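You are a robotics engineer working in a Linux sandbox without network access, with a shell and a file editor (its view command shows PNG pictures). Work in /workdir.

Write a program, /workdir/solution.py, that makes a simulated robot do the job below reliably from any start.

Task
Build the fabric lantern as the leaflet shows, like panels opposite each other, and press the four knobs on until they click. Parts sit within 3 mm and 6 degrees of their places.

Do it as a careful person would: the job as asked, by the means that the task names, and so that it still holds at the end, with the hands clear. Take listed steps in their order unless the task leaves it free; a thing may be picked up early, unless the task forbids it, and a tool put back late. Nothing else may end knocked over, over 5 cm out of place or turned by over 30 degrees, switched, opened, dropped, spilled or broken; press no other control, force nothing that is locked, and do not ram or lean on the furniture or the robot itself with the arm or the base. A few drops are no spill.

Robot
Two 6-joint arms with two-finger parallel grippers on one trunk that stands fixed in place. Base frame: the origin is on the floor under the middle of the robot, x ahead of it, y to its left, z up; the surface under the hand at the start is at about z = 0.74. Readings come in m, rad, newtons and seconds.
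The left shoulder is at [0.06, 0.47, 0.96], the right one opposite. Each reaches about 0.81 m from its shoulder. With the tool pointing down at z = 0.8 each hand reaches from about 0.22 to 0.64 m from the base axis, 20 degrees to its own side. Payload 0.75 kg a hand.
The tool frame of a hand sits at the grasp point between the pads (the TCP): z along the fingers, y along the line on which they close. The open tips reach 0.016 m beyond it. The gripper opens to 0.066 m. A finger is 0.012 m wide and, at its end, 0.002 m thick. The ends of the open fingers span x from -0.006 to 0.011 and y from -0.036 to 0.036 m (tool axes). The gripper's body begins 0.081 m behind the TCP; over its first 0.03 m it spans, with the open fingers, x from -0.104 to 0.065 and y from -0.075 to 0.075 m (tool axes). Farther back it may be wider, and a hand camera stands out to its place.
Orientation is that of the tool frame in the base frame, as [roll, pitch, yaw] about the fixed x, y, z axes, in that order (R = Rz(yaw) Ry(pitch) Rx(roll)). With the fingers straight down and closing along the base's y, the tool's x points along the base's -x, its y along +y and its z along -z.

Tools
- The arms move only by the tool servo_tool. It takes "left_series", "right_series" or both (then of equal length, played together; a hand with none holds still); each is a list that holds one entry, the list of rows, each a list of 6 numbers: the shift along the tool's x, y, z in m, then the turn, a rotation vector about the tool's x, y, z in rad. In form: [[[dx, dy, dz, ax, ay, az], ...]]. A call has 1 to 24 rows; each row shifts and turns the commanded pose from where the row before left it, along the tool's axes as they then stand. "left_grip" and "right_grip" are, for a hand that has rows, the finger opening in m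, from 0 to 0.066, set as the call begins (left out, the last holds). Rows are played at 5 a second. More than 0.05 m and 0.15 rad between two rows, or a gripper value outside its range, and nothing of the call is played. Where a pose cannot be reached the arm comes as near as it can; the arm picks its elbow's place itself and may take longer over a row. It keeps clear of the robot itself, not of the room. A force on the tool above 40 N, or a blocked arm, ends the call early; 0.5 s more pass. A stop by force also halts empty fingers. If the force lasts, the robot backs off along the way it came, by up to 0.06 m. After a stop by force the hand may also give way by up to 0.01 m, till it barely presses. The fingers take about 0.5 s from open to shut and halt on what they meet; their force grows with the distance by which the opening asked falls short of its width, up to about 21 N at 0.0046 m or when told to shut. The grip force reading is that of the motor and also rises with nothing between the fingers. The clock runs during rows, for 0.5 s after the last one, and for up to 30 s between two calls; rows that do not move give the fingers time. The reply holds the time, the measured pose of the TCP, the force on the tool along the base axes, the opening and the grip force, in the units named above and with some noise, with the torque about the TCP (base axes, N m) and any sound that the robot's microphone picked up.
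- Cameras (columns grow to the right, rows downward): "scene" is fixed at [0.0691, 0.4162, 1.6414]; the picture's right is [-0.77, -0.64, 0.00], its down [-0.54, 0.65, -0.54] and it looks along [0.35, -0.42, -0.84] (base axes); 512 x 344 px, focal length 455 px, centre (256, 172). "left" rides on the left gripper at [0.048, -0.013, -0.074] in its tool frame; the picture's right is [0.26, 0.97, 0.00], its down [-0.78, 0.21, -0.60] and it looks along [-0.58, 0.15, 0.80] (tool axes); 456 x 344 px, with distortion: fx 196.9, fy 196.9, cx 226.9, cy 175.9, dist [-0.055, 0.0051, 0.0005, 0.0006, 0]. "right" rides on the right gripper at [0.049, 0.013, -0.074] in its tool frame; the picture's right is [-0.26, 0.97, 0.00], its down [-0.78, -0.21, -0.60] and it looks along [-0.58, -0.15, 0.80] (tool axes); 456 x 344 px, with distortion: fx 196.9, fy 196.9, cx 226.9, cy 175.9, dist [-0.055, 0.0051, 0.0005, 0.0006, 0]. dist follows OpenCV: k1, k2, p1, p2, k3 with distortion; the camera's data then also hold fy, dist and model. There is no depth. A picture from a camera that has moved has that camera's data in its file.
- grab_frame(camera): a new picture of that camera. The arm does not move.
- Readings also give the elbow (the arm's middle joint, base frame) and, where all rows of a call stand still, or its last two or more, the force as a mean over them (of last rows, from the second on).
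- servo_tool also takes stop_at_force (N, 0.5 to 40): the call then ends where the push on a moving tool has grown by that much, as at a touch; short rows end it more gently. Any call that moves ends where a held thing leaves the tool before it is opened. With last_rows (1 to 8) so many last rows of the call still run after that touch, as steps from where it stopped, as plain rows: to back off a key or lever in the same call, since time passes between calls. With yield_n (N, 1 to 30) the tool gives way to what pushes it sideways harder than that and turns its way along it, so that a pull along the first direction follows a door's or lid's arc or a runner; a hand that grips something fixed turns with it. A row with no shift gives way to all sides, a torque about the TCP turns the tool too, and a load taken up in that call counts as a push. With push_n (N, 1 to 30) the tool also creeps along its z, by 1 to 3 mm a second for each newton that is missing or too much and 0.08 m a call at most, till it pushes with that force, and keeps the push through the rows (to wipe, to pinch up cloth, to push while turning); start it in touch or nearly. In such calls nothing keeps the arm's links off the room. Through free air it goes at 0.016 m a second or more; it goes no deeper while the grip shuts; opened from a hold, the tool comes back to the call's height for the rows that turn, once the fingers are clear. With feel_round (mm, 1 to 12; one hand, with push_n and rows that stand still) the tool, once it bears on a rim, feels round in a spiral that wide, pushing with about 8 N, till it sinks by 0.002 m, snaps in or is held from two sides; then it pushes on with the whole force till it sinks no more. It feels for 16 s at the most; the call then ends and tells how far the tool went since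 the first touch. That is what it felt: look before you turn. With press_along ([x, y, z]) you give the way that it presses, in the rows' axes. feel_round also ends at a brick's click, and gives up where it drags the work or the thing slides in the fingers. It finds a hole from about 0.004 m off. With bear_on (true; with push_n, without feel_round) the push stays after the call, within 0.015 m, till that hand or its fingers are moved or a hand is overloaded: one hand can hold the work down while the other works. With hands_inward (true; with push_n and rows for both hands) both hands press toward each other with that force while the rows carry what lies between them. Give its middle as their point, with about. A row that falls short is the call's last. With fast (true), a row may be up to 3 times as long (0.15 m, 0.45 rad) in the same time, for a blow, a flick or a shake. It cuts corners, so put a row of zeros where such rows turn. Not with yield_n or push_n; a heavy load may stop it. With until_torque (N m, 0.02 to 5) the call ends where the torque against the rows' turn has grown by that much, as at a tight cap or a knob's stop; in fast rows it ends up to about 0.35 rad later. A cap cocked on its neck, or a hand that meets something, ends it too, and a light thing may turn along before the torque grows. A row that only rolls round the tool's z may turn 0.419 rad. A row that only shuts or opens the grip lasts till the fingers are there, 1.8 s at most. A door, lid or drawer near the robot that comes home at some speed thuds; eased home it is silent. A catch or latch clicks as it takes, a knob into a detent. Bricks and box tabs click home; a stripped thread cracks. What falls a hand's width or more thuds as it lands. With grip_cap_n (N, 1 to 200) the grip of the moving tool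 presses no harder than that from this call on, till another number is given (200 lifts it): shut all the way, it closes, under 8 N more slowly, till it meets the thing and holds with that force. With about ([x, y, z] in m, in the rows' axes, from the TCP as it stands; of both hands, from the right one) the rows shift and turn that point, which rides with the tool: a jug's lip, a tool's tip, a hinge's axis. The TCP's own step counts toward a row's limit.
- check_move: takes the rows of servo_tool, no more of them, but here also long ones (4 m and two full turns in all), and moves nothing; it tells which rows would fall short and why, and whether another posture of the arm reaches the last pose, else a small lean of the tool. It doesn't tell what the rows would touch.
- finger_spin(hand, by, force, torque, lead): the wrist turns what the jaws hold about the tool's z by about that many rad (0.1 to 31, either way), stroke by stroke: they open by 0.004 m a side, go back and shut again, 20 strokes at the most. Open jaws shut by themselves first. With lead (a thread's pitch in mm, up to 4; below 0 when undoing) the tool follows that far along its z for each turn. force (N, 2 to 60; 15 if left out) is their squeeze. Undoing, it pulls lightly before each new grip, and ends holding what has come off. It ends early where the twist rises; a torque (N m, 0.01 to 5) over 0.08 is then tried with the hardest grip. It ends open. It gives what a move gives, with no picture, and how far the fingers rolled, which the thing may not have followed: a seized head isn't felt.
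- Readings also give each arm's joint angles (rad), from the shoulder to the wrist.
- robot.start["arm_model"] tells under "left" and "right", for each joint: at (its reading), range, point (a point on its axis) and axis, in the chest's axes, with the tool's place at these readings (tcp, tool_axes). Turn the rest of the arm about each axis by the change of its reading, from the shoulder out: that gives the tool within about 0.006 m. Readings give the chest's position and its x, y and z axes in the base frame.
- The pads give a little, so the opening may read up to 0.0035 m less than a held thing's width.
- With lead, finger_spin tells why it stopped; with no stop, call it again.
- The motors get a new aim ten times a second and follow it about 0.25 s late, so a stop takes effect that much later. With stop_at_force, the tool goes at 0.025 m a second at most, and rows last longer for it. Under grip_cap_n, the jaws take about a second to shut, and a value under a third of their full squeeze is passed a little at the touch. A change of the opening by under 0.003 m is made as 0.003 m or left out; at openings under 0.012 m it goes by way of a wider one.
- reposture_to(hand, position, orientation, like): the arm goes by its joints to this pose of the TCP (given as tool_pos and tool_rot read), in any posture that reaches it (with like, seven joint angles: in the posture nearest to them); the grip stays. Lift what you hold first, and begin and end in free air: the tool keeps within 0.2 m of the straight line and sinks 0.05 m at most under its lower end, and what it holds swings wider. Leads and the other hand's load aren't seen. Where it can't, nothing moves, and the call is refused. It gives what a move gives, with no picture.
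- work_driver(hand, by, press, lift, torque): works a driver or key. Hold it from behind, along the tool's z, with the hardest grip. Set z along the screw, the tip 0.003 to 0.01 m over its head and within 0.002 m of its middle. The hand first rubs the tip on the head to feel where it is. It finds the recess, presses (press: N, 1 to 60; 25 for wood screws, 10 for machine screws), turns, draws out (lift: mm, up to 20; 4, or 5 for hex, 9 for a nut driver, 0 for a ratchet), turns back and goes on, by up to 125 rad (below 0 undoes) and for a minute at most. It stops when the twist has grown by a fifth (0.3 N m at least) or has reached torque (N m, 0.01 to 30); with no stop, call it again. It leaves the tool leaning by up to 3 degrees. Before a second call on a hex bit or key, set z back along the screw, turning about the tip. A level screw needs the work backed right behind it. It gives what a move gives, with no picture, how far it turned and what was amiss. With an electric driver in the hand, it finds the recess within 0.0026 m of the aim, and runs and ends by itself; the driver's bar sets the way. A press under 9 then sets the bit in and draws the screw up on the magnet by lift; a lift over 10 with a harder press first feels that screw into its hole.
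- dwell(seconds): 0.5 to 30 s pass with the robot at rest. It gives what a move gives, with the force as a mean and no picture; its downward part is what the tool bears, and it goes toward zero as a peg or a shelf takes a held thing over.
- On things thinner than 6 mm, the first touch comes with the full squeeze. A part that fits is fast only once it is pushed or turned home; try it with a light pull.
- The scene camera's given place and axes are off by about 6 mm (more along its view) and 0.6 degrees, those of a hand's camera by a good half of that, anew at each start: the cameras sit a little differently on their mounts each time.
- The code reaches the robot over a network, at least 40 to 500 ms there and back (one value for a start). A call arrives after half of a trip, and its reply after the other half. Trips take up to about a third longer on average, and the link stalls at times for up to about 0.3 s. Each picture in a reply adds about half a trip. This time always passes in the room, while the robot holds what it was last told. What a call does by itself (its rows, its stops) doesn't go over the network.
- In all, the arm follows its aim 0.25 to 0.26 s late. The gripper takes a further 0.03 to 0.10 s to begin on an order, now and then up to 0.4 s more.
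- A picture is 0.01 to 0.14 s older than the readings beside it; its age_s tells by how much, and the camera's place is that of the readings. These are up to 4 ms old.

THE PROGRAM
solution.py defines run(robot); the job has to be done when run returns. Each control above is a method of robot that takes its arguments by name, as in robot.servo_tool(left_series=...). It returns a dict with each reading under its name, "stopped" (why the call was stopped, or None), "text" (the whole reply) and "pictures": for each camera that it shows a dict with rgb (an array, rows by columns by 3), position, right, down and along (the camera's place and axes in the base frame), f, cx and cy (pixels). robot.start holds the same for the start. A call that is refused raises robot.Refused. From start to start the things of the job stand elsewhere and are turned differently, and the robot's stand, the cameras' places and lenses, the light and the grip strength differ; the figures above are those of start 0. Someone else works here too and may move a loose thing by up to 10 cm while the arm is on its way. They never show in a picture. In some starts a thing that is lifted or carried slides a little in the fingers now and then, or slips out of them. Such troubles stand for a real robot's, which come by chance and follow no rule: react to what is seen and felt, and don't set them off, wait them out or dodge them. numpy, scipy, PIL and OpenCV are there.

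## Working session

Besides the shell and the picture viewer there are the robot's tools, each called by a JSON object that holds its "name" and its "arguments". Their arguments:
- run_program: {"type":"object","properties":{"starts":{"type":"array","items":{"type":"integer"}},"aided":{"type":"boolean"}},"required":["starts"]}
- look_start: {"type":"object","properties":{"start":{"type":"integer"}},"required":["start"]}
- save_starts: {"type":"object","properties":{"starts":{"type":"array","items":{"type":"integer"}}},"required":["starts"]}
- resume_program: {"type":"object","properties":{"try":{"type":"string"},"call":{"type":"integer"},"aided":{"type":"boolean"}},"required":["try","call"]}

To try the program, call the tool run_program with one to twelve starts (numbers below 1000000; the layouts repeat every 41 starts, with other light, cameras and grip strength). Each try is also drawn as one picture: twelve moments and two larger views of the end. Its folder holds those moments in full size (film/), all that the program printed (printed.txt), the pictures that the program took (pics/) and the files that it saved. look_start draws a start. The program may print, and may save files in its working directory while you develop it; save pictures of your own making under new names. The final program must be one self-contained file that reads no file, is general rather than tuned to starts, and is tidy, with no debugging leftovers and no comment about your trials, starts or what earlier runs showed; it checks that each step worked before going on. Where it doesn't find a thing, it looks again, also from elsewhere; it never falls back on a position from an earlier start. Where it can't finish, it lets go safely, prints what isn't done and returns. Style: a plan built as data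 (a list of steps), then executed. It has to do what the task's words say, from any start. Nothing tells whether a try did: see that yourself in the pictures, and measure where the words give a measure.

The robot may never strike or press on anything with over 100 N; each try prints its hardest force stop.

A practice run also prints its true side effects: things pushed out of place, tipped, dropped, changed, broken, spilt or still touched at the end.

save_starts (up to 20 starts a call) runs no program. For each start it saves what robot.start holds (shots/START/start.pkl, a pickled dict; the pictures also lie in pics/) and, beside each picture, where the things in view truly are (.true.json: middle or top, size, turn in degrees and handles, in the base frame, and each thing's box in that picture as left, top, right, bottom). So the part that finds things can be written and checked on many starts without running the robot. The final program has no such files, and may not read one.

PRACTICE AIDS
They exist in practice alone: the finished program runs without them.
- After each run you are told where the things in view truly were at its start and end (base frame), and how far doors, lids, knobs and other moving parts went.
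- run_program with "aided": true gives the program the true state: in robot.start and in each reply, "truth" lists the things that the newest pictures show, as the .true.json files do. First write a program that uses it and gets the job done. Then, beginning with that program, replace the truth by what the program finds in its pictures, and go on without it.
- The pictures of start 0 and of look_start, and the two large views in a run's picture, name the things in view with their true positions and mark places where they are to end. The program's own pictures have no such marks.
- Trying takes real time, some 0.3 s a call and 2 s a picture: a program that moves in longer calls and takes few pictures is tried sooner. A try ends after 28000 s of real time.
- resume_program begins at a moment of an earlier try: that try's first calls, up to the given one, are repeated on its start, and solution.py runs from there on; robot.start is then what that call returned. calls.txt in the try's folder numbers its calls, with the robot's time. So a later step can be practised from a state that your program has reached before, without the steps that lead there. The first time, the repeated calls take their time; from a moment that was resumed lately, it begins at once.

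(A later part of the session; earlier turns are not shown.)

```bash
cd /workdir; wc -l src/*.py; nproc
```

```text
  166 src/a_geometry.py
  150 src/b_shapes.py
  101 src/c_picture.py
  280 src/d_frames.py
   98 src/e_finding.py
  217 src/f_world.py
  296 src/g_arm.py
  152 src/h_planning.py
  413 src/i_builder.py
   47 src/j_plan.py
 1920 total
2
```

```bash
cd /workdir; cat src/h_planning.py src/j_plan.py
```

```text
# ---------------------------------------------------------------------------------------------- planning

STANDOFF, LIFT = 0.042, 0.03
Handling = namedtuple("Handling", "width opening entry hover grasps")
Carry = namedtuple("Carry", "cost thing arm grasp goal")
View = namedtuple("View", "value arm q")


def grasps(height, yaws, leans, rolls=(0,), out=0):
    """Hand poses in a thing's frame, each with a cost for its slant. Angles are in degrees here."""
    return [((lean / 25) ** 2 + (roll / 25) ** 2,
             turn_z(np.radians(yaw)) @ pose((0, out * MM, height * MM)) @ turn_x(np.radians(roll))
             @ turn_y(-np.radians(lean)) @ TOOL_DOWN @ inv(GRIP_POINT))
            for yaw, lean, roll in itertools.product(range(0, 360, 360 // yaws), leans, rolls)]


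# In mm: the width between the fingers, their opening around it, and the heights above its seat
# at which the part begins to enter and at which it is clear of everything.
HANDLING = {
    BASE: Handling(45, 60, 0, 0, [grasp for out in (-45.5, 45.5)
                                  for grasp in grasps(22, 4, range(-24, 25, 8), range(-18, 19, 9), out)]),
    CUP: Handling(44, 62, 6, 20, grasps(14, 18, range(-30, 41, 10))),
    CANDLE: Handling(36, 56, 17, 31, grasps(30, 18, range(-30, 51, 10))),
    POST: Handling(18, 34, 16, 30, [(cost + extra, T) for height, extra in ((130, 1.5), (105, 0))
                                    for cost, T in grasps(height, 4, range(-45, 46, 5))]),
    RED_PANEL: Handling(5, 24, 140, 173, grasps(130, 2, range(-35, 36, 5))),
    TOP: Handling(10, 34, 19, 33, grasps(44, 2, range(-24, 25, 6), range(-30, 31, 6))),
    KNOB: Handling(21.6, 40, 6.5, 20.5, grasps(9.5, 18, range(-32, 41, 8))),
}
HANDLING[CREAM_PANEL] = HANDLING[RED_PANEL]
PRESSING = Handling(0, 0, 0, 0, grasps(20.4, 18, range(-18, 19, 6), range(-12, 13, 12)))


def turnings(kind, T):
    """The poses in which a thing looks the same as at T."""
    count = kind.folds or 18
    return [T @ turn_z(2 * np.pi * k / count) for k in range(count)]


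def stations(T, rise):
    """The hand's poses around a grasp at T: backed off along the fingers, and raised with the thing."""
    return [T, up(rise) @ T, T @ up(-STANDOFF), T @ up(-STANDOFF / 2), up(rise / 2) @ T]


def strain(q):
    """A cost for postures in which the arm is hard to steer."""
    if not within_limits(q):
        return np.inf
    return 2 * (max(0.95 - q[2], 0) / 0.35) ** 2 + (q[3] / 0.7) ** 2 + (max(0.6 - q[4], 0) / 0.3) ** 2 + (q[5] / 2.5) ** 2


def by_pose(function):
    """Remembers the results of function(arm, T, rise)."""
    known = {}

    def remembered(arm, T, rise):
        key = arm, rise, (T.round(5) + 0.0).tobytes()
        if key not in known:
            known[key] = function(arm, T, rise)
        return known[key]
    return remembered


def plan_carry(world, thing, goals, hover, slid=False, whim=0.0, handling=None):
    """The cheapest way for one arm to bring the thing to one of the goals, given as (cost, pose), or None.

    With whim, chance has a say, so that a second attempt differs from the first.
    """
    handling, room, lift = handling or HANDLING[thing.kind], Room(world, world.bodies(thing)), 0 if slid else LIFT

    @by_pose
    def awkward(arm, T, rise):
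        cost = strain(arm.solve(T))
        return cost if cost == np.inf else max(cost, *(strain(arm.solve(S)) for S in stations(T, rise)[1:3]))

    @by_pose
    def crowded(arm, T, rise):
        spare = np.full(3, MARGIN)
        for S in stations(T, rise):
            spare = np.minimum(spare, arm.spare(room, arm.solve(S), MARGIN, handling.opening * MM))
            if spare.min() < 0:
                return np.inf
        return 3 * ((1 - spare / MARGIN) ** 2).sum()

    start, options = thing.pose, []
    for arm, (cost, grasp) in itertools.product(world.arms, handling.grasps):
        cost += awkward(arm, start @ grasp, lift) + whim * RANDOM.random()
        if cost < np.inf:
            options += [Carry(cost + extra + awkward(arm, goal @ grasp, hover), thing, arm, grasp, goal)
                        for extra, goal in goals]
    best = Carry(np.inf, *[None] * 4)
    for option in sorted(options, key=lambda carry: carry.cost):
        cost, _, arm, grasp, goal = option
        if cost >= best.cost:
            break
        for share in (0, 1, 0.5, 0.25, 0.75) if slid else (0, 1):
            if cost < best.cost:
                cost += crowded(arm, (between(start, goal, share) if share < 1 else goal) @ grasp, hover if share else lift)
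        if cost < best.cost:
            best = option._replace(cost=cost)
    return best if best.arm else None


def next_spot(guess, misses):
    """The likeliest place of a hole near the guess, given the places at which it was missed; in mm."""
    spots = guess + list(itertools.product(np.linspace(-4, 4, 33), repeat=2))
    odds = np.exp(-((spots - guess) ** 2).sum(1) / 4)
    for miss in misses:
        odds *= 1 - 0.7 * np.exp(-((spots - miss) ** 2).sum(1) / 1.5)
    return spots[odds.argmax()]


def plan_view(world, arms, points, worth, distances, bodies=None):
    """The arm and posture that show most of the points; worth(eye) rates each point from a camera's place.

    The bodies stand for the other arm where that is going to move.
    """
    others = {arm: world.bodies(arm.other.hand) + (bodies or arm.other.bodies()) for arm in arms}
    rooms = {arm: Room(world, others[arm], arm.room().floor) for arm in arms}

    def better(best, arm, q):
        if strain(q) > 9:
            return best
        fingers = arm.bodies(q)[0]
        camera = fingers.pose @ arm.camera.local
        values = worth(camera[:3, 3]) / (1 + 0.15 * np.sqrt(abs(q - arm.q) @ LEVERS))
        if values.sum() <= best.value or fingers.pose[0, 3] > 0.57 or camera[0, 3] < 0.15:
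            return best
        pixels, shows = in_view(arm.picture, camera, [fingers, *others[arm]], points)
        value = values @ (shows * (0.6 + 0.4 * arm.picture.shows(pixels, 40)))
        return View(value, arm, q) if value > best.value and min(arm.spare(rooms[arm], q, 0.03)) > 0.025 else best

    best, wanted = View(0, None, None), worth(None)
    for arm in arms:
        best = better(best, arm, arm.q) if bodies else best
        for target in RANDOM.choice(points, 600 if bodies else 150, p=wanted / wanted.sum()):
            best = better(best, arm, view_of(arm, target, RANDOM.uniform(*distances)))
    for _ in range(150 if bodies else 40):
        if best.arm:
            best = better(best, best.arm, best.q + RANDOM.normal(0, 0.025, 6) / LEVERS)
    return best.arm, best.q


def view_of(arm, target, distance):
    """A random posture in which the arm's camera faces the target."""
    outward = target - shoulder(arm.side)
    yaw = np.arctan2(outward[1], outward[0])
    turn = turn_z(yaw + RANDOM.normal(0, 0.6)) @ turn_y(RANDOM.uniform(-1.7, 0.1)) @ TOOL_DOWN
    sight = unit(np.array([RANDOM.normal(0, 0.2), RANDOM.normal(-0.15, 0.2), 1]))
    return arm.solve(pose(target) @ turn @ turn_z(RANDOM.normal(0, 0.7)) @ pose(-apply(arm.camera.local, distance * sight)))


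# -------------------------------------------------------------------------------------------------- plan

Step = namedtuple("Step", "text action arguments", defaults=[()])
POST_TOP = BASE_TOP + POST_LENGTH
POST_SEATS = [Seat(POST, (-SOCKET, -SOCKET, BASE_TOP), turns) for turns in (1, 2, 0, 3)]
KNOB_SEATS = [Seat(KNOB, (-SOCKET, -SOCKET, POST_TOP + PLATE + KNOB_TRAVEL), turns) for turns in range(4)]
PLAN = [
    Step("find all parts", Builder.survey),
    Step("lay the base between the arms", Builder.bring_base),
    Step("set the cup into the base", Builder.fit, [Seat(CUP, (0, 0, 18))]),
    Step("set the candle into the cup", Builder.fit, [Seat(CANDLE, (0, 0, 21))]),
    Step("clear the space around the base", Builder.clear_work_space),
    *(Step(f"stand post {number} in its socket", Builder.fit, [seat]) for number, seat in enumerate(POST_SEATS, 1)),
    *(Step(f"slide {kind.name} {number} into the grooves", Builder.fit, [Seat(kind, (0, -SOCKET, BASE_TOP), side)])
      for kind, sides in ((RED_PANEL, (1, 3)), (CREAM_PANEL, (0, 2))) for number, side in enumerate(sides, 1)),
    Step("lay the top frame on the pins", Builder.fit, [Seat(TOP, (0, 0, POST_TOP), 1)]),
    *(Step(text.format(number), action, [seat]) for number, seat in enumerate(KNOB_SEATS, 1)
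      for text, action in (("set knob {} on its pin", Builder.fit), ("press knob {} until it clicks", Builder.press))),
    Step("take the hands away", Builder.withdraw),
]
ATTEMPTS = 4


def carry_out(builder, step):
    """Tries a step until it works; returns the last trouble if it never does."""
    for attempt in range(ATTEMPTS):
        builder.whim = attempt
        try:
            builder.recover()
            step.action(builder, *step.arguments)
            return None
        except Trouble as trouble:
            last = trouble
            print(f"{step.text}: {trouble}")
    return last


def run(robot):
    builder = Builder(robot)
    for number, step in enumerate(PLAN):
        if carry_out(builder, step):
            carry_out(builder, PLAN[-1])
            print("Not done: " + "; ".join(left.text for left in PLAN[number:-1]))
            return
    print("The lantern is built.")
```

```bash
cd /workdir; cat src/i_builder.py
```

```text
# ------------------------------------------------------------------------------------------------ skills

SITES = [(0.07, -0.07), (0.065, -0.05), (0.09, -0.07), (0.065, -0.03), (0.11, -0.06)]
KNOB_TRAVEL = 4.5
LOOSE_KINDS = (CUP, CANDLE, KNOB, TOP)


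class Seat:
    """The place of a part on the base: in mm from the base's middle, after so many quarter turns."""

    def __init__(self, kind, place, turns=0):
        self.kind, self.local = kind, turn_z(turns * QUARTER) @ pose(np.array(place) * MM)


class Builder:
    def __init__(self, robot):
        self.world = World()
        self.arms = [Arm(robot, self.world, name) for name in ("left", "right")]
        self.keep_clear, self.whim = [], 0.0
        for arm in self.arms:
            arm.see(robot.start["pictures"][arm.name])
        for arm in self.arms:
            arm.take_command()

    @property
    def base(self):
        return self.find(BASE)[0]

    # Looking

    def view(self, points, worth, distances):
        free = [arm for arm in self.arms if not arm.held]
        arm, q = plan_view(self.world, free, points, worth, distances)
        if arm:
            arm.travel(q)
            arm.look()

    def scan(self):
        """Takes the picture that shows most of the table not seen lately."""
        if self.world.unseen.mean() < 0.04:
            self.world.unseen += 0.3
        unseen = self.world.unseen
        self.view(CELLS, lambda eye: unseen if eye is None else unseen * sharpness(eye, CELLS), (0.25, 0.42))

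    def examine(self, *things):
        """Takes a close picture of the things; of posts and panels, of the sides that are still in doubt."""
        faces = []
        for thing in things:
            if thing.kind in (POST, *PANELS):
                sides = [k for k in range(4) if thing.identified or thing.clues[k % 2] <= thing.clues[k % 2 + 2]]
                faces += [thing.pose @ turn_z(side * QUARTER) @ pose((0.01, 0, height))
                          for side in (sides if thing.kind is POST else (1, 3)) for height in (0.04, 0.08, 0.12)]
            else:
                faces += [pose(point + [0, 0, MM]) @ turn_y(-QUARTER)
                          for point in apply(thing.pose, RANDOM.choice(thing.kind.points, 8))]
        points, normals = np.array(faces)[:, :3, 3], np.array(faces)[:, :3, 0]

        def worth(eye):
            if eye is None:
                return np.ones(len(points))
            return np.clip(0.2 * ((eye - points) * normals).sum(1) / norm(eye - points, axis=1) ** 2, 0, 1) ** 2
        self.view(points, worth, (0.14, 0.3))

    def find(self, kind, count=1):
        """The things of a kind that are not built in, looked for until there are so many."""
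        for attempt in range(30):
            things = [thing for thing in self.world.all(kind) if not thing.seat]
            doubtful = [thing for thing in things if thing.sightings < 2 or thing.misses >= 1 or not thing.identified]
            if len(things) - len(doubtful) >= count and (not doubtful or attempt > 8):
                return [thing for thing in things if thing not in doubtful]
            if doubtful and len(things) >= count:
                self.examine(*doubtful)
            else:
                self.scan()
        raise Trouble(f"no {kind.name} was found")

    def survey(self):
        for _ in range(12):
            if self.world.unseen.mean() > 0.14:
                self.scan()
        for kind, count in {**KIT, POST: 4, RED_PANEL: 2, CREAM_PANEL: 2}.items():
            self.find(kind, count)

    # Handling

    def approach(self, carry, handling):
        """Brings the open fingers around the thing, looking at it on the way."""
        _, thing, arm, grasp, goal = carry
        planned = thing.pose
        arm.other.make_way_for([body for T in stations(planned @ grasp, LIFT) for body in arm.bodies(arm.solve(T))])
        arm.grip((handling.opening or 30) * MM)
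        arm.travel(arm.solve(planned @ grasp @ up(-STANDOFF)))
        thing.loosen(*thing.play(0.5, 0.005))
        arm.look()
        if thing not in self.world.things or thing.misses >= 1 or norm((thing.pose - planned)[:3, 3]) > 0.012:
            raise Trouble(f"the {thing.kind.name} is not where it was")
        if norm((inv(thing.pose @ grasp) @ arm.hand.pose)[:2, 3]) > 3 * MM:
            arm.aim(thing.pose @ grasp @ up(-STANDOFF))
            arm.look()
        if not handling.opening:
            arm.grip(0)
        arm.settle(thing.pose @ grasp, GRIP_POINT, (thing.pose @ grasp)[:3, 2], 1.3 * MM)

    def seize(self, carry):
        _, thing, arm, _, _ = carry
        handling = HANDLING[thing.kind]
        self.approach(carry, handling)
        arm.grip(0)
        if abs(arm.opening / MM + 1 - handling.width) > 2.5:
            self.let_go(arm, handling)
            thing.loosen(*thing.play(5, 0.05))
            thing.misses = 1
            raise Trouble(f"the fingers missed the {thing.kind.name}")
        self.take_hold(carry)

    @staticmethod
    def take_hold(carry):
        """From now on the thing rides on the hand, centred between the fingers and flat against them."""
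        _, thing, arm, grasp, _ = carry
        off = twist_of(inv(grasp @ GRIP_POINT) @ inv(thing.pose) @ arm.hand.pose @ GRIP_POINT) * [1, 0, 1, 0.5, 1, 0.5]
        thing.attach(arm.hand, [0.8 * MM, 0.4 * MM, 0.8 * MM, 0.015, 0.02, 0.02],
                     GRIP_POINT @ inv(grasp @ GRIP_POINT @ nudge(off)), arm.hand.pose @ GRIP_POINT)
        arm.held, arm.held_opening, thing.seat = thing, arm.opening, None

    def pick(self, carry):
        self.seize(carry)
        carry.arm.aim(up(LIFT) @ carry.arm.hand.pose, carry.thing.local, touching=True)

    @staticmethod
    def let_go(arm, handling):
        arm.held = None
        arm.grip(handling.opening * MM)
        arm.aim(arm.hand.pose @ up(-STANDOFF))

    @staticmethod
    def steer(thing, T, touching=False):
        thing.holder.aim(T @ inv(thing.local), thing.local, touching)

    def leave_on_table(self, thing, goal):
        arm = thing.holder
        place = pose((thing.pose - goal)[:3, 3] * [1, 1, 0]) @ goal
        thing.attach(None, spread(0.1, 0.1, 0.001, 0), place)
        thing.loosen(*thing.play(3, 0.04))
        self.let_go(arm, HANDLING[thing.kind])
        arm.look()

    def look_at_load(self, arm, slide, watcher=None):
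        """Looks at a held thing, which may have slid in the fingers by about so many mm."""
        arm.held.loosen(*arm.held.play(slide, 0.012 * slide))
        for viewer in filter(None, (watcher, arm)):
            viewer.look()
        for viewer in (watcher, arm) if watcher else ():
            self.world.track(viewer, viewer.picture, arm.held)

    def free_spots(self, thing):
        """Poses on the bare table from which the thing is easy to take, each with a cost, the cheapest first."""
        room = Room(self.world, self.world.bodies(thing) + self.keep_clear, -np.inf)
        tall = Room(self.world, [t.body for t in self.world.all(POST, *PANELS) if t is not thing], -np.inf)
        bare = cv2.erode(np.uint8(self.world.is_table).reshape(GRID.shape[:2]), np.ones((3, 1)), borderValue=0)
        goals = []
        for cell in GRID[bare > 0]:
            body = Body(thing.kind, on_table(*cell[:2], heading(thing.pose)) @ up(-thing.kind.points[:, 2].min()))
            spare = room.clearance(body, 0.05)
            left, right = (norm((cell - shoulder(side))[:2]) for side in (1, -1))
            if spare > 0.02 and min(left, right) < 0.58 and cell[0] > 0.24:
                goals.append((40 * (0.05 - spare) + 30 * (0.1 - tall.clearance(body, 0.1)) + 4 * norm(cell - thing.middle)
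                              + 10 * max(min(left, right) - 0.5, 0) + 2 * (right > 0.58), body.pose))
        return sorted(goals, key=lambda goal: goal[0])

    def set_aside(self, thing):
        goals = self.free_spots(thing)
        for some in (goals[:6], goals[6::len(goals) // 16 + 1]):
            turned = [(cost, T) for cost, spot in some for T in turnings(thing.kind, spot)]
            if carry := plan_carry(self.world, thing, turned, LIFT, whim=self.whim):
                self.pick(carry)
                return self.set_down(thing, carry.goal)
        raise Trouble(f"there is no way to move the {thing.kind.name}")

    def set_down(self, thing, goal):
        self.carry_over(thing.holder, goal, LIFT)
        self.look_at_load(thing.holder, 2)
        self.steer(thing, up(5 * MM) @ goal)
        self.steer(thing, up(-2 * MM) @ goal, touching=True)
        self.leave_on_table(thing, goal)

    def put_back(self, thing):
        """Returns a held thing to its rack or, failing that, to the table."""
        arm = thing.holder
        if thing.kind is BASE:
            return self.leave_on_table(thing, on_table(0, 0, heading(thing.pose)))
        others = Room(self.world, self.world.bodies(thing))
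        rise = next(h for h in itertools.count(0.01, 0.01) if others.clearance(Body(thing.kind, up(h) @ thing.pose), 1) > 0.015)
        self.steer(thing, up(rise) @ thing.pose, touching=True)
        if thing.home:
            (rack, place), thing.home = thing.home, None
            turns = [place @ turn_z(k * QUARTER) for k in range(0, 4, 1 if thing.kind is POST else 2)]
            self.place(thing, rack, min(turns, key=lambda T: self.hardship(thing, rack.pose @ T)))
            thing.home = rack, place
        else:
            goals = [(cost, T) for cost, spot in self.free_spots(thing)[::3] for T in turnings(CUP, spot)[::2]]
            self.set_down(thing, min(goals, key=lambda goal: goal[0] + self.hardship(thing, goal[1]))[1])

    def hardship(self, thing, goal):
        """The strain of bringing a held thing to the goal as it lies in the hand."""
        q = thing.holder.solve(goal @ inv(thing.local))
        if strain(q) == np.inf:
            return np.inf
        spare = thing.holder.spare(Room(self.world, self.world.bodies(thing)), q, 0, HANDLING[thing.kind].opening * MM)
        return strain(q) if min(spare) > -3 * MM else np.inf

    def carry_over(self, arm, goal, hover):
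        T = goal @ inv(arm.held.local)
        arm.other.make_way_for([body for S in stations(T, hover) for body in arm.bodies(arm.solve(S))])
        arm.travel(arm.solve(up(hover) @ T))

    # The steps

    def bring_base(self):
        """Slides the base to where both arms reach all of it, with its x axis pointing away from the left arm."""
        for _ in range(12):
            self.survey()
            places = np.add(SITES, (max(self.world.table_edge, 0.22), 0))
            sites = [on_table(x, y, np.arctan2(y - shoulder(1)[1], x - shoulder(1)[0])) for x, y in places]
            base = self.base
            for site, turns in itertools.product(sites, range(4)):
                off = twist_of(inv(site) @ base.pose @ turn_z(turns * QUARTER))
                if norm(off[:2]) < 0.012 and abs(off[5]) < 0.12:
                    base.rename_sides(turn_z(turns * QUARTER))
                    self.keep_clear = [Body(WORK_SPACE, base.pose)]
                    return
            racks = [rack.body for rack in self.world.all(*RIDERS)]
            goals = [(3 * rank + abs(heading(inv(base.pose) @ T)), T) for rank, site in enumerate(sites)
                     for T in turnings(BASE, site) if abs(heading(inv(base.pose) @ T)) < 1.6]
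            goals += [(cost + 15, pose(RANDOM.normal(0, 0.03, 3) * [1, 1, 0]) @ between(base.pose, T, RANDOM.uniform(0.3, 0.8)))
                      for cost, T in goals[:2] for _ in range(6)]
            goals = [(cost, T) for cost, T in goals if not any(self.blocks(rack, base, T) for rack in racks)]
            carry = plan_carry(self.world, base, goals, 0, slid=True, whim=self.whim)
            if carry is None:
                raise Trouble("there is no way to slide the base")
            lane = [between(base.pose, carry.goal, share) for share in np.linspace(0, 1, 6)]
            self.keep_clear = [Body(WORK_SPACE, sites[0]), *(Body(BASE, T) for T in lane)]
            if in_way := [thing for thing in self.world.all(*LOOSE_KINDS) if self.blocks(thing.body, base, carry.goal)]:
                self.set_aside(max(in_way, key=lambda thing: thing.middle[2] + self.whim * RANDOM.random()))
                continue
            carry.arm.other.make_way_for([body for T in lane for body in carry.arm.bodies(carry.arm.solve(T @ carry.grasp))])
            self.seize(carry)
            for thing in self.world.all(*LOOSE_KINDS):
                if any(gap(thing.body, Body(BASE, T), 0.11) < 0.11 for T in lane):
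                    thing.misses = 1
            self.survey()
            if not any(self.blocks(thing.body, base, carry.goal, 5 * MM) for thing in self.world.all(*LOOSE_KINDS)):
                self.steer(base, up(-2.5 * MM) @ carry.goal, touching=True)
            self.put_back(base)
        raise Trouble("the base did not come to its place")

    @staticmethod
    def blocks(body, base, goal, margin=0.014):
        gaps = [gap(body, Body(BASE, between(base.pose, goal, share)), 0.02) for share in np.linspace(0, 1, 14)]
        return min(gaps) < min(margin, gaps[0] - 2 * MM)

    def clear_work_space(self):
        for thing in self.world.all(KNOB, TOP):
            if gap(thing.body, self.base.body, 0.1) < (0.055 if thing.kind is KNOB else 0.015):
                self.set_aside(thing)

    def part_in(self, seat):
        return next((thing for thing in self.world.things if thing.seat is seat), None)

    def choose(self, seat):
        """The carry that fills the seat. A post is chosen so that the others fit the remaining corners."""
        things, seats = self.find(seat.kind), [seat]
        things = [thing for thing in things if thing.parent is self.base] or things
        if seat.kind is POST:
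            seats += [other for other in POST_SEATS if other is not seat and not self.part_in(other)][:len(things) - 1]
        carries = [[plan_carry(self.world, thing, [(0, T) for T in turnings(seat.kind, self.base.pose @ each.local)],
                               HANDLING[seat.kind].hover * MM, whim=self.whim) for thing in things] for each in seats]
        chosen = linear_sum_assignment([[carry.cost if carry else 1000 for carry in row] for row in carries])[1][0]
        return things[chosen], carries[0][chosen]

    def fit(self, seat):
        """Brings a part to its seat and makes sure that it sits there."""
        for _ in range(3):
            thing, carry = self.choose(seat)
            if carry:
                break
            self.set_aside(thing)
        else:
            raise Trouble(f"there is no way to bring the {seat.kind.name} to its seat")
        base = self.base
        local = inv(base.pose) @ carry.goal
        self.pick(carry)
        self.place(thing, base, local)
        thing.attach(base, spread(0.3, 0.15 + (seat.kind is KNOB), 0.003, 0.025 * (seat.kind is POST) + 0.004), local)
        thing.seat = seat

    def press(self, seat):
        """Presses a knob home with the shut fingertips, ever harder until it clicks."""
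        knob, base = self.part_in(seat), self.base
        carry = plan_carry(self.world, knob, [(0, knob.pose)], LIFT, whim=self.whim, handling=PRESSING)
        if carry is None:
            raise Trouble("there is no way to press the knob")
        arm, clicks = carry.arm, carry.arm.clicks
        self.approach(carry._replace(grasp=up(4 * MM) @ carry.grasp), PRESSING)
        on_knob = knob.pose @ carry.grasp
        arm.aim(up(-MM) @ on_knob, touching=True)
        for force in range(10, 27, 4):
            arm.push(up((arm.hand.pose - on_knob)[2, 3]) @ on_knob, force)
            if arm.clicks > clicks:
                break
        arm.aim(up(LIFT) @ on_knob, touching=True)
        arm.grip(HANDLING[KNOB].opening * MM)
        knob.attach(base, spread(0.4, 3, 0.003, 0), up(-KNOB_TRAVEL * MM) @ seat.local)
        if arm.clicks == clicks:
            self.examine(knob)
            if knob.seen < self.world.looks or (seat.local - knob.local)[2, 3] < 0.7 * KNOB_TRAVEL * MM:
                raise Trouble("the knob did not click")

    def place(self, thing, host, local):
        """Sets the held thing into the host at the pose local, lets go and checks that it stays there."""
        arm, handling = thing.holder, HANDLING[thing.kind]
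        if host.kind is PANEL_RACK:
            handling = handling._replace(entry=18, hover=32)
        self.carry_over(arm, host.pose @ local, handling.hover * MM)
        watcher = self.insert(thing, host, local, handling)
        thing.attach(host, spread(1, 1.5, 0.015, 0.02 * (thing.kind.folds > 0)), local)
        self.let_go(arm, handling)
        host.loosen(*host.play(0.5, 0.005))
        looks = self.world.looks
        for viewer in filter(None, (watcher, arm)):
            viewer.look()
        for _ in range(3):
            off = twist_of(inv(local) @ thing.local)
            if thing.seen > looks and norm(off[:3]) < 2.5 * MM and norm(off[3:5]) < 0.08:
                return
            self.examine(thing)
        raise Trouble(f"the {thing.kind.name} does not sit in its place")

    def post_watcher(self, arm, goal, handling, elsewhere):
        """Brings the other hand's camera to where it sees the held thing enter from the side."""
        thing, entry = arm.held, up((handling.entry + 3) * MM) @ goal
        foot = thing.kind.points[thing.kind.points[:, 2] < thing.kind.points[:, 2].min() + 0.012]
        points = apply(entry, RANDOM.choice(foot, 40))
        bodies = [body for T in stations(goal @ inv(thing.local), handling.hover * MM)[:3] for body in arm.bodies(arm.solve(T))]

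        def worth(eye):
            if eye is None:
                return np.ones(len(points))
            novelty = min(0.3 + 10 * norm(eye - arm.other.camera.pose[:3, 3]), 1) if elsewhere else 1
            return novelty * np.minimum(norm(unit(eye - points)[:, :2], axis=1), 0.9) / norm(eye - points, axis=1).clip(0.14)
        watcher, q = plan_view(self.world, [arm.other], points, worth, (0.15, 0.42), [*bodies, Body(thing.kind, entry)])
        if watcher and q is not watcher.q:
            watcher.travel(q)
        return watcher

    def insert(self, thing, host, local, handling):
        """Lowers the held thing into the host, in light tries until it enters. Returns the arm that watched.

        A touch from below pushes the hand outward, so the aim is a little toward the shoulder.
        """
        arm, misses = thing.holder, []

        def hand_at(height, spot=(0, 0)):
            return host.pose @ local @ pose(np.append(spot, height) * MM) @ inv(thing.local)

        def off():
            return (inv(host.pose @ local) @ thing.pose)[:3, 3] / MM

        def look(slide):
            host.loosen(*host.play(0.2 + 0.2 * slide, 0.002))
            self.look_at_load(arm, slide, watcher)

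        def sinks(depth):
            """A blocked hand still reads as sinking by a third of the way, since the arm bends."""
            arm.aim(hand_at(handling.entry - depth, spot), thing.local, touching=True)
            return off()[2] < handling.entry - 0.58 * depth

        for attempt in range(24):
            if attempt % 6 == 0:
                watcher = self.post_watcher(arm, host.pose @ local, handling, attempt > 0)
                look(2)
            if self.hardship(thing, host.pose @ local) == np.inf:
                raise Trouble(f"the {thing.kind.name} has slid too far in the fingers")
            inward = unit(apply(inv(host.pose @ local), shoulder(arm.side))[:2])
            spot = next_spot(0.6 * inward, misses)
            arm.settle(hand_at(handling.hover - 10, spot), thing.local, DOWN, 0.6 * MM)
            look(0.1)
            if norm(off()[:2] - spot) < 1:
                spot = off()[:2]
                misses.append(spot)
                if sinks(4) and sinks(9):
                    break
                arm.aim(hand_at(handling.hover - 4), thing.local, touching=True)
                look(1.5)
        else:
            raise Trouble(f"the {thing.kind.name} did not enter")
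        if thing.kind is not KNOB:
            arm.aim(hand_at(-1.5, spot), thing.local, touching=True)
            for force in (4, 8):
                if off()[2] > 0.5:
                    arm.push(hand_at(off()[2], spot), force)
        return watcher

    def recover(self):
        """Frees the hands after a step has failed."""
        for arm in self.arms:
            if arm.held:
                self.put_back(arm.held)

    def withdraw(self):
        for arm in self.arms:
            arm.park()
```

```bash
cd /workdir; cat src/g_arm.py
```

```text
# -------------------------------------------------------------------------------------------------- arms

WANDER = spread(0.35, 0.35, 0.0015, 0.0015)
LEVERS = np.array([0.6, 0.6, 0.45, 0.3, 0.3, 0.11])
STIFFNESS = np.array([45, 250, 227, 45, 120, 18])
# By how much a command leads a falling and a rising joint, and how that grows with the joint's load.
LEAD = 1e-3 * np.array([[-5, 0, 0, -2.6, -2, -4.3], [5, 0, 0, 2, 0.4, 6.3]])
LEAD_BY_LOAD = 1e-3 * np.array([[0, -4.4, -5.3, -18, -13, 0], [0, -1.1, -1.15, -18, -13, 0]])
LEAST_STROKE = 1e-3 * np.array([5, 5, 7, 3, 3, 8])
MARGIN = 0.015
STILL = [0.0] * 6


class Linkage(Frame):
    """An arm's joints. Its state: the offsets of the joints and of the mount, flex under load, link lengths."""

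    def __init__(self, world, side):
        deviation = [*[0.02] * 3, *[0.045] * 3, *spread(5, 5, 0.008, 0), 0, 0.0015, 0.003, 0.02, 0.02, 0, 1.5 * MM, 1.5 * MM]
        super().__init__(world, None, np.eye(4), deviation)
        self.side, self.q, self.errors, self.slopes = side, np.zeros(6), np.zeros(len(deviation)), None

    def mount(self, errors):
        return pose(shoulder(self.side)) @ nudge(errors[6:12]) @ pose(-shoulder(self.side))

    def offsets(self, q, errors):
        return errors[:6] + errors[12:18] * gravity_load(self.side, q)

    def frames(self, q, errors):
        return self.mount(errors) @ arm_frames(self.side, q + self.offsets(q, errors), errors[18:])

    def solve(self, T):
        q = inverse(self.side, inv(self.mount(self.errors)) @ T, self.errors[18:])
        return q - self.offsets(q - self.errors[:6], self.errors)

    def move(self, q):
        self.q, self.slopes = q, None
        self.correct(0)

    def correct(self, change):
        self.errors += change
        self.local = self.frames(self.q, self.errors)[1]

    def own_motion(self):
        if self.slopes is None:
            self.slopes = derivative(lambda errors: self.frames(self.q, errors)[1], self.errors)
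        return self.slopes


class Arm:
    """One arm. Joint angles q are as the motors read them; poses are where the hand truly is."""

    def __init__(self, robot, world, name):
        self.robot, self.world, self.name, self.side = robot, world, name, 1 if name == "left" else -1
        self.links = Linkage(world, self.side)
        self.flange = Frame(world, self.links, np.eye(4), spread(1, 1.5, 0.004, 0))
        self.hand = Frame(world, self.flange, np.eye(4), WANDER)
        self.read(robot.start)
        self.mount = inv(self.reading) @ self.camera_reading(robot.start["pictures"][name])
        self.camera = Frame(world, self.hand, self.mount, spread(3, 4, 0.005, 0.005))
        self.picture, self.finger_looks = None, 0
        self.command, self.way, self.extra_lead = None, np.zeros(6), np.zeros((2, 6))
        self.held, self.held_opening, self.clicks = None, 0, 0
        self.parking = inverse(self.side, pose((0.29, 0.45 * self.side, 1.08)) @ TOOL_DOWN)
        world.arms.append(self)

    @property
    def other(self):
        return next(arm for arm in self.world.arms if arm is not self)

    @property
    def q(self):
        return self.links.q

    def solve(self, T):
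        return self.links.solve(T @ inv(self.flange.local @ self.hand.local))

    def bodies(self, q=None, opening=None):
        """Fingers, gripper and forearm."""
        fore, tool = self.links.frames(self.q if q is None else q, self.links.errors)
        hand = tool @ self.flange.local @ self.hand.local
        fingers = finger_hull(round((self.opening if opening is None else opening) / MM))
        return [Body(fingers, hand), Body(GRIPPER_BODY, hand), Body(FOREARM_SHAPE, fore)]

    # Sensing

    @staticmethod
    def camera_reading(data):
        axes = np.array([data["right"], data["down"], data["along"]]).T
        return pose(data["position"], Rotation.from_matrix(axes).as_rotvec())

    def read(self, reply):
        """Merges the readings of the joints with those of the tool."""
        turn = Rotation.from_euler("xyz", reply[self.name + "_tool_rot"]).as_rotvec()
        q = np.delete(reply[self.name + "_joint angles"], 2)
        weights = np.repeat([3.5, 0.35], 3)
        J = weights[:, None] * derivative(functools.partial(forward, self.side), q)
        miss = weights * twist_of(inv(forward(self.side, q)) @ pose(reply[self.name + "_tool_pos"], turn))
        self.arrive(q + np.linalg.solve(J.T @ J + np.eye(6), J.T @ miss))
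        self.reading, self.opening = forward(self.side, self.q), reply[self.name + "_opening"]

    def arrive(self, q):
        """Takes over joint angles. What the arm's model does not explain is forgotten as the arm moves on."""
        keep = 0.97 * np.exp(-norm(q - self.q) / 0.5)
        self.links.move(q)
        self.hand.local = nudge(keep * twist_of(self.hand.local))
        self.world.fade(self.hand, keep)
        self.hand.loosen(WANDER * np.sqrt(1 - keep**2), self.hand.pose @ up(-0.1))

    def see(self, data):
        self.arrive(inverse(self.side, self.camera_reading(data) @ inv(self.mount)))
        self.picture = Picture(data, self.picture.table_colour if self.picture else (135, 152, 130))
        self.world.observe(self, self.picture)

    def look(self):
        self.see(self.call("grab_frame", camera=self.name)["pictures"][self.name])

    # Moving

    def lead(self, q, way):
        """How far the command must lead the joints to move them the given way: +1, -1, or 0 to stay."""
        falling, rising = LEAD + LEAD_BY_LOAD * gravity_load(self.side, q) + self.extra_lead
        return falling + (rising - falling) * (way + 1) / 2

    def rows_to(self, command, pace=1.0):
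        """The rows that take the command to the given one along a straight line of the joints."""
        for parts in itertools.count(1):
            poses = [forward(self.side, q) for q in np.linspace(self.command, command, parts + 1)]
            rows = np.array([twist_of(inv(A) @ B) for A, B in zip(poses, poses[1:])])
            if max(norm(rows[:, :3], axis=1).max() / 0.048, norm(rows[:, 3:], axis=1).max() / 0.145) < pace:
                self.command = command
                return rows.tolist()

    def call(self, control, **arguments):
        try:
            return getattr(self.robot, control)(**arguments)
        except self.robot.Refused as refusal:
            raise Trouble(f"{control} was refused: {refusal}") from refusal

    def send(self, rows, **options):
        for first in range(0, len(rows), 24):
            reply = self.call("servo_tool", **{self.name + "_series": [rows[first:first + 24]]}, **options)
            for arm in self.world.arms:
                arm.read(reply)
            self.clicks += "snap" in reply["text"] or "click" in reply["text"]
            cut_short = reply["stopped"] or "out of reach" in reply["text"]
            if cut_short:
                self.take_command()
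            if self.held and self.opening < self.held_opening / 2:
                self.drop()
            if cut_short:
                raise Trouble(f"the {self.name} arm was stopped: {reply['stopped'] or 'out of reach'}")

    def drop(self):
        thing, self.held = self.held, None
        self.world.forget(thing)
        raise Trouble(f"the {thing.kind.name} slipped out of the fingers")

    def take_command(self):
        """Sets the commanded pose outright, since rows only shift it."""
        self.command = self.q + self.lead(self.q, 0)
        T = forward(self.side, self.command)
        self.read(self.call("reposture_to", hand=self.name, position=T[:3, 3].tolist(),
                            orientation=Rotation.from_matrix(T[:3, :3]).as_euler("xyz").tolist(),
                            like=np.insert(self.command, 2, 0).tolist()))

    def drive(self, corners, pace, learning, exact=False):
        """Moves the joints through the corners, taking up their friction first wherever they turn round.

        The share `learning` of what they miss the goal by is added to their leads. After an exact move,
        the lead is taken off the joints that bear no weight, since they would creep on.
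        """
        rows, start = [], self.q
        for goal in corners:
            before, self.way = self.way, np.where(abs(goal - start) > 0.002, np.sign(goal - start), self.way)
            if np.any(self.way != before) or (rows and pace > 0.5):
                rows += self.rows_to(start + self.lead(start, self.way))
            rows += self.rows_to(goal + self.lead(goal, self.way), pace)
            start = goal
        way = self.way
        if exact:
            self.way = way * [0, 1, 1, 1, 1, 0]
            rows += [STILL] * 2 + self.rows_to(start + self.lead(start, self.way))
        self.send(rows + [STILL])
        self.extra_lead += learning * (start - self.q).clip(-0.012, 0.012) * [way < 0, way > 0]

    def line_to(self, T, point):
        """The corners that take the hand to T and a point that rides on it along a straight line."""
        start, goal = self.hand.pose @ point, T @ point
        parts = 1 + int(norm(goal[:3, 3] - start[:3, 3]) / 0.022)
        corners = [self.solve(between(start, goal, (k + 1) / parts) @ inv(point)) for k in range(parts)]
        if np.any(abs(np.diff([self.q, *corners], axis=0)) > 0.7):
            raise Trouble("the way leads out of the arm's reach")
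        return corners

    def aim(self, T, point=GRIP_POINT, touching=False):
        corners = self.line_to(T, point)
        self.drive(corners, 0.08 if touching and len(corners) == 1 else 0.25, 0 if touching else 0.25)

    def settle(self, T, point, along, tolerance):
        """Comes to T by a short stroke along a direction, repeated until the point ends near enough to its line."""
        goal = self.solve(T)
        stroke = goal - self.solve(pose(-0.01 * along) @ T)
        stroke = np.copysign(np.maximum(abs(stroke), LEAST_STROKE), stroke)
        for learning in (0.6, 0.5, 0.4, 0.3):
            run_up = self.line_to(pose(-0.01 * along) @ T, point)[:-1]
            self.drive([*run_up, *(goal - share * stroke for share in (1, 0.6, 0.3, 0))], 0.25, learning, exact=True)
            miss = ((self.hand.pose - T) @ point)[:3, 3]
            if norm(np.cross(miss, along)) < tolerance and abs(miss @ along) < 2 * MM:
                return

    def push(self, T, force):
        """Presses down with the force; the hand is to stay at T."""
        q = self.solve(T)
        torque = -force * self.reading[2, :3] @ derivative(lambda q: forward(self.side, q) @ GRIP_POINT, q)[:3]
        self.way = np.clip(torque / STIFFNESS / 0.01, -1, 1)
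        self.send(self.rows_to(q + self.lead(q, self.way) + torque / STIFFNESS, 0.15) + [STILL])

    def grip(self, opening):
        self.send([STILL], **{self.name + "_grip": float(opening)})

    # Finding a way

    def spare(self, room, q, enough, opening=None):
        """The room left around fingers, gripper, forearm and load, beyond what their shapes may be off."""
        bodies = self.bodies(q, opening)
        if self.held and opening is None:
            bodies.append(Body(self.held.kind, bodies[0].pose @ self.held.local))
        return [room.clearance(body, enough + off) - off for body, off in zip(bodies, np.array([2, 7, 10, 2]) * MM)]

    def room(self):
        """Where things are still to be found, the arm stays above their height."""
        missing = [0.19 if kind in RIDERS else 0.06 for kind in (POST_RACK, PANEL_RACK, TOP, CANDLE)
                   if not self.world.all(kind)]
        return Room(self.world, self.world.bodies(self.hand) + self.other.bodies(), TABLE + max(missing, default=0))

    def posture_above(self, q):
        """A random posture near q, with the hand either drawn up and back or swung up by the shoulder."""
        if RANDOM.random() < 0.3:
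            shift = RANDOM.normal([0, 0, 0.05], 0.025)
            return inverse(self.side, pose(shift) @ forward(self.side, q) @ up(RANDOM.uniform(-0.06, 0)))
        return q + RANDOM.uniform(0.1, 1) * RANDOM.normal([0, -0.5, 0.15, 0, 0, 0], [0.2, 0.2, 0.3, 0.1, 0.25, 0.2])

    def route(self, goal, margin):
        """The corners of a way to the goal that keeps the margin, except near a tight end; or None."""
        room, ends = self.room(), np.array([self.q, goal])
        at_ends = np.array([self.spare(room, q, 2 * margin) for q in ends]) - 2 * MM

        @functools.lru_cache(maxsize=None)
        def is_free(a, b):
            gone, length = 0, abs(nodes[b] - nodes[a]) @ LEVERS
            while gone < length:
                q = nodes[a] + (nodes[b] - nodes[a]) * gone / length
                needed = (at_ends.T + 5 * margin * abs(ends - q) @ LEVERS).min(1, initial=margin)
                spare = (self.spare(room, q, 0.05) - needed).min()
                if spare < 0:
                    return False
                gone += spare + 0.8 * margin
            return True

        nodes = list(ends)
        for count in (0, 40, 80, 120):
            for end in RANDOM.choice(ends, count):
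                q = self.posture_above(end)
                if within_limits(q) and min(self.spare(room, q, 2 * margin)) > margin:
                    nodes.append(q)
            lengths = cdist(nodes * LEVERS, nodes * LEVERS) + 0.1
            while (after := dijkstra(lengths, indices=1, return_predecessors=True)[1])[0] >= 0:
                path = [0]
                while path[-1] != 1:
                    path.append(after[path[-1]])
                blocked = next((edge for edge in zip(path, path[1:]) if not is_free(*sorted(edge))), None)
                if blocked is None:
                    return [nodes[number] for number in path[1:]]
                lengths[blocked] = lengths[blocked[::-1]] = np.inf
        return None

    def travel(self, goal):
        corners = self.route(goal, MARGIN)
        if corners is None and not self.other.held and goal is not self.parking:
            self.other.park()
        corners = corners or self.route(goal, 0.7 * MARGIN) or self.route(goal, 0.25 * MARGIN)
        if corners is None:
            raise Trouble(f"the {self.name} arm has no free way")
        self.drive(corners, 0.8 if self.held else 1.0, 0.2)
        if np.sort(abs(self.q - goal))[-2] > 0.04:
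            self.take_command()
            self.drive([goal], 0.25, 0)

    def park(self):
        if abs(self.q - self.parking).max() > 0.05:
            self.travel(self.parking)

    def make_way_for(self, bodies):
        if any(gap(own, body, 0.06) < 0.06 for own in self.bodies() for body in bodies):
            self.park()
```

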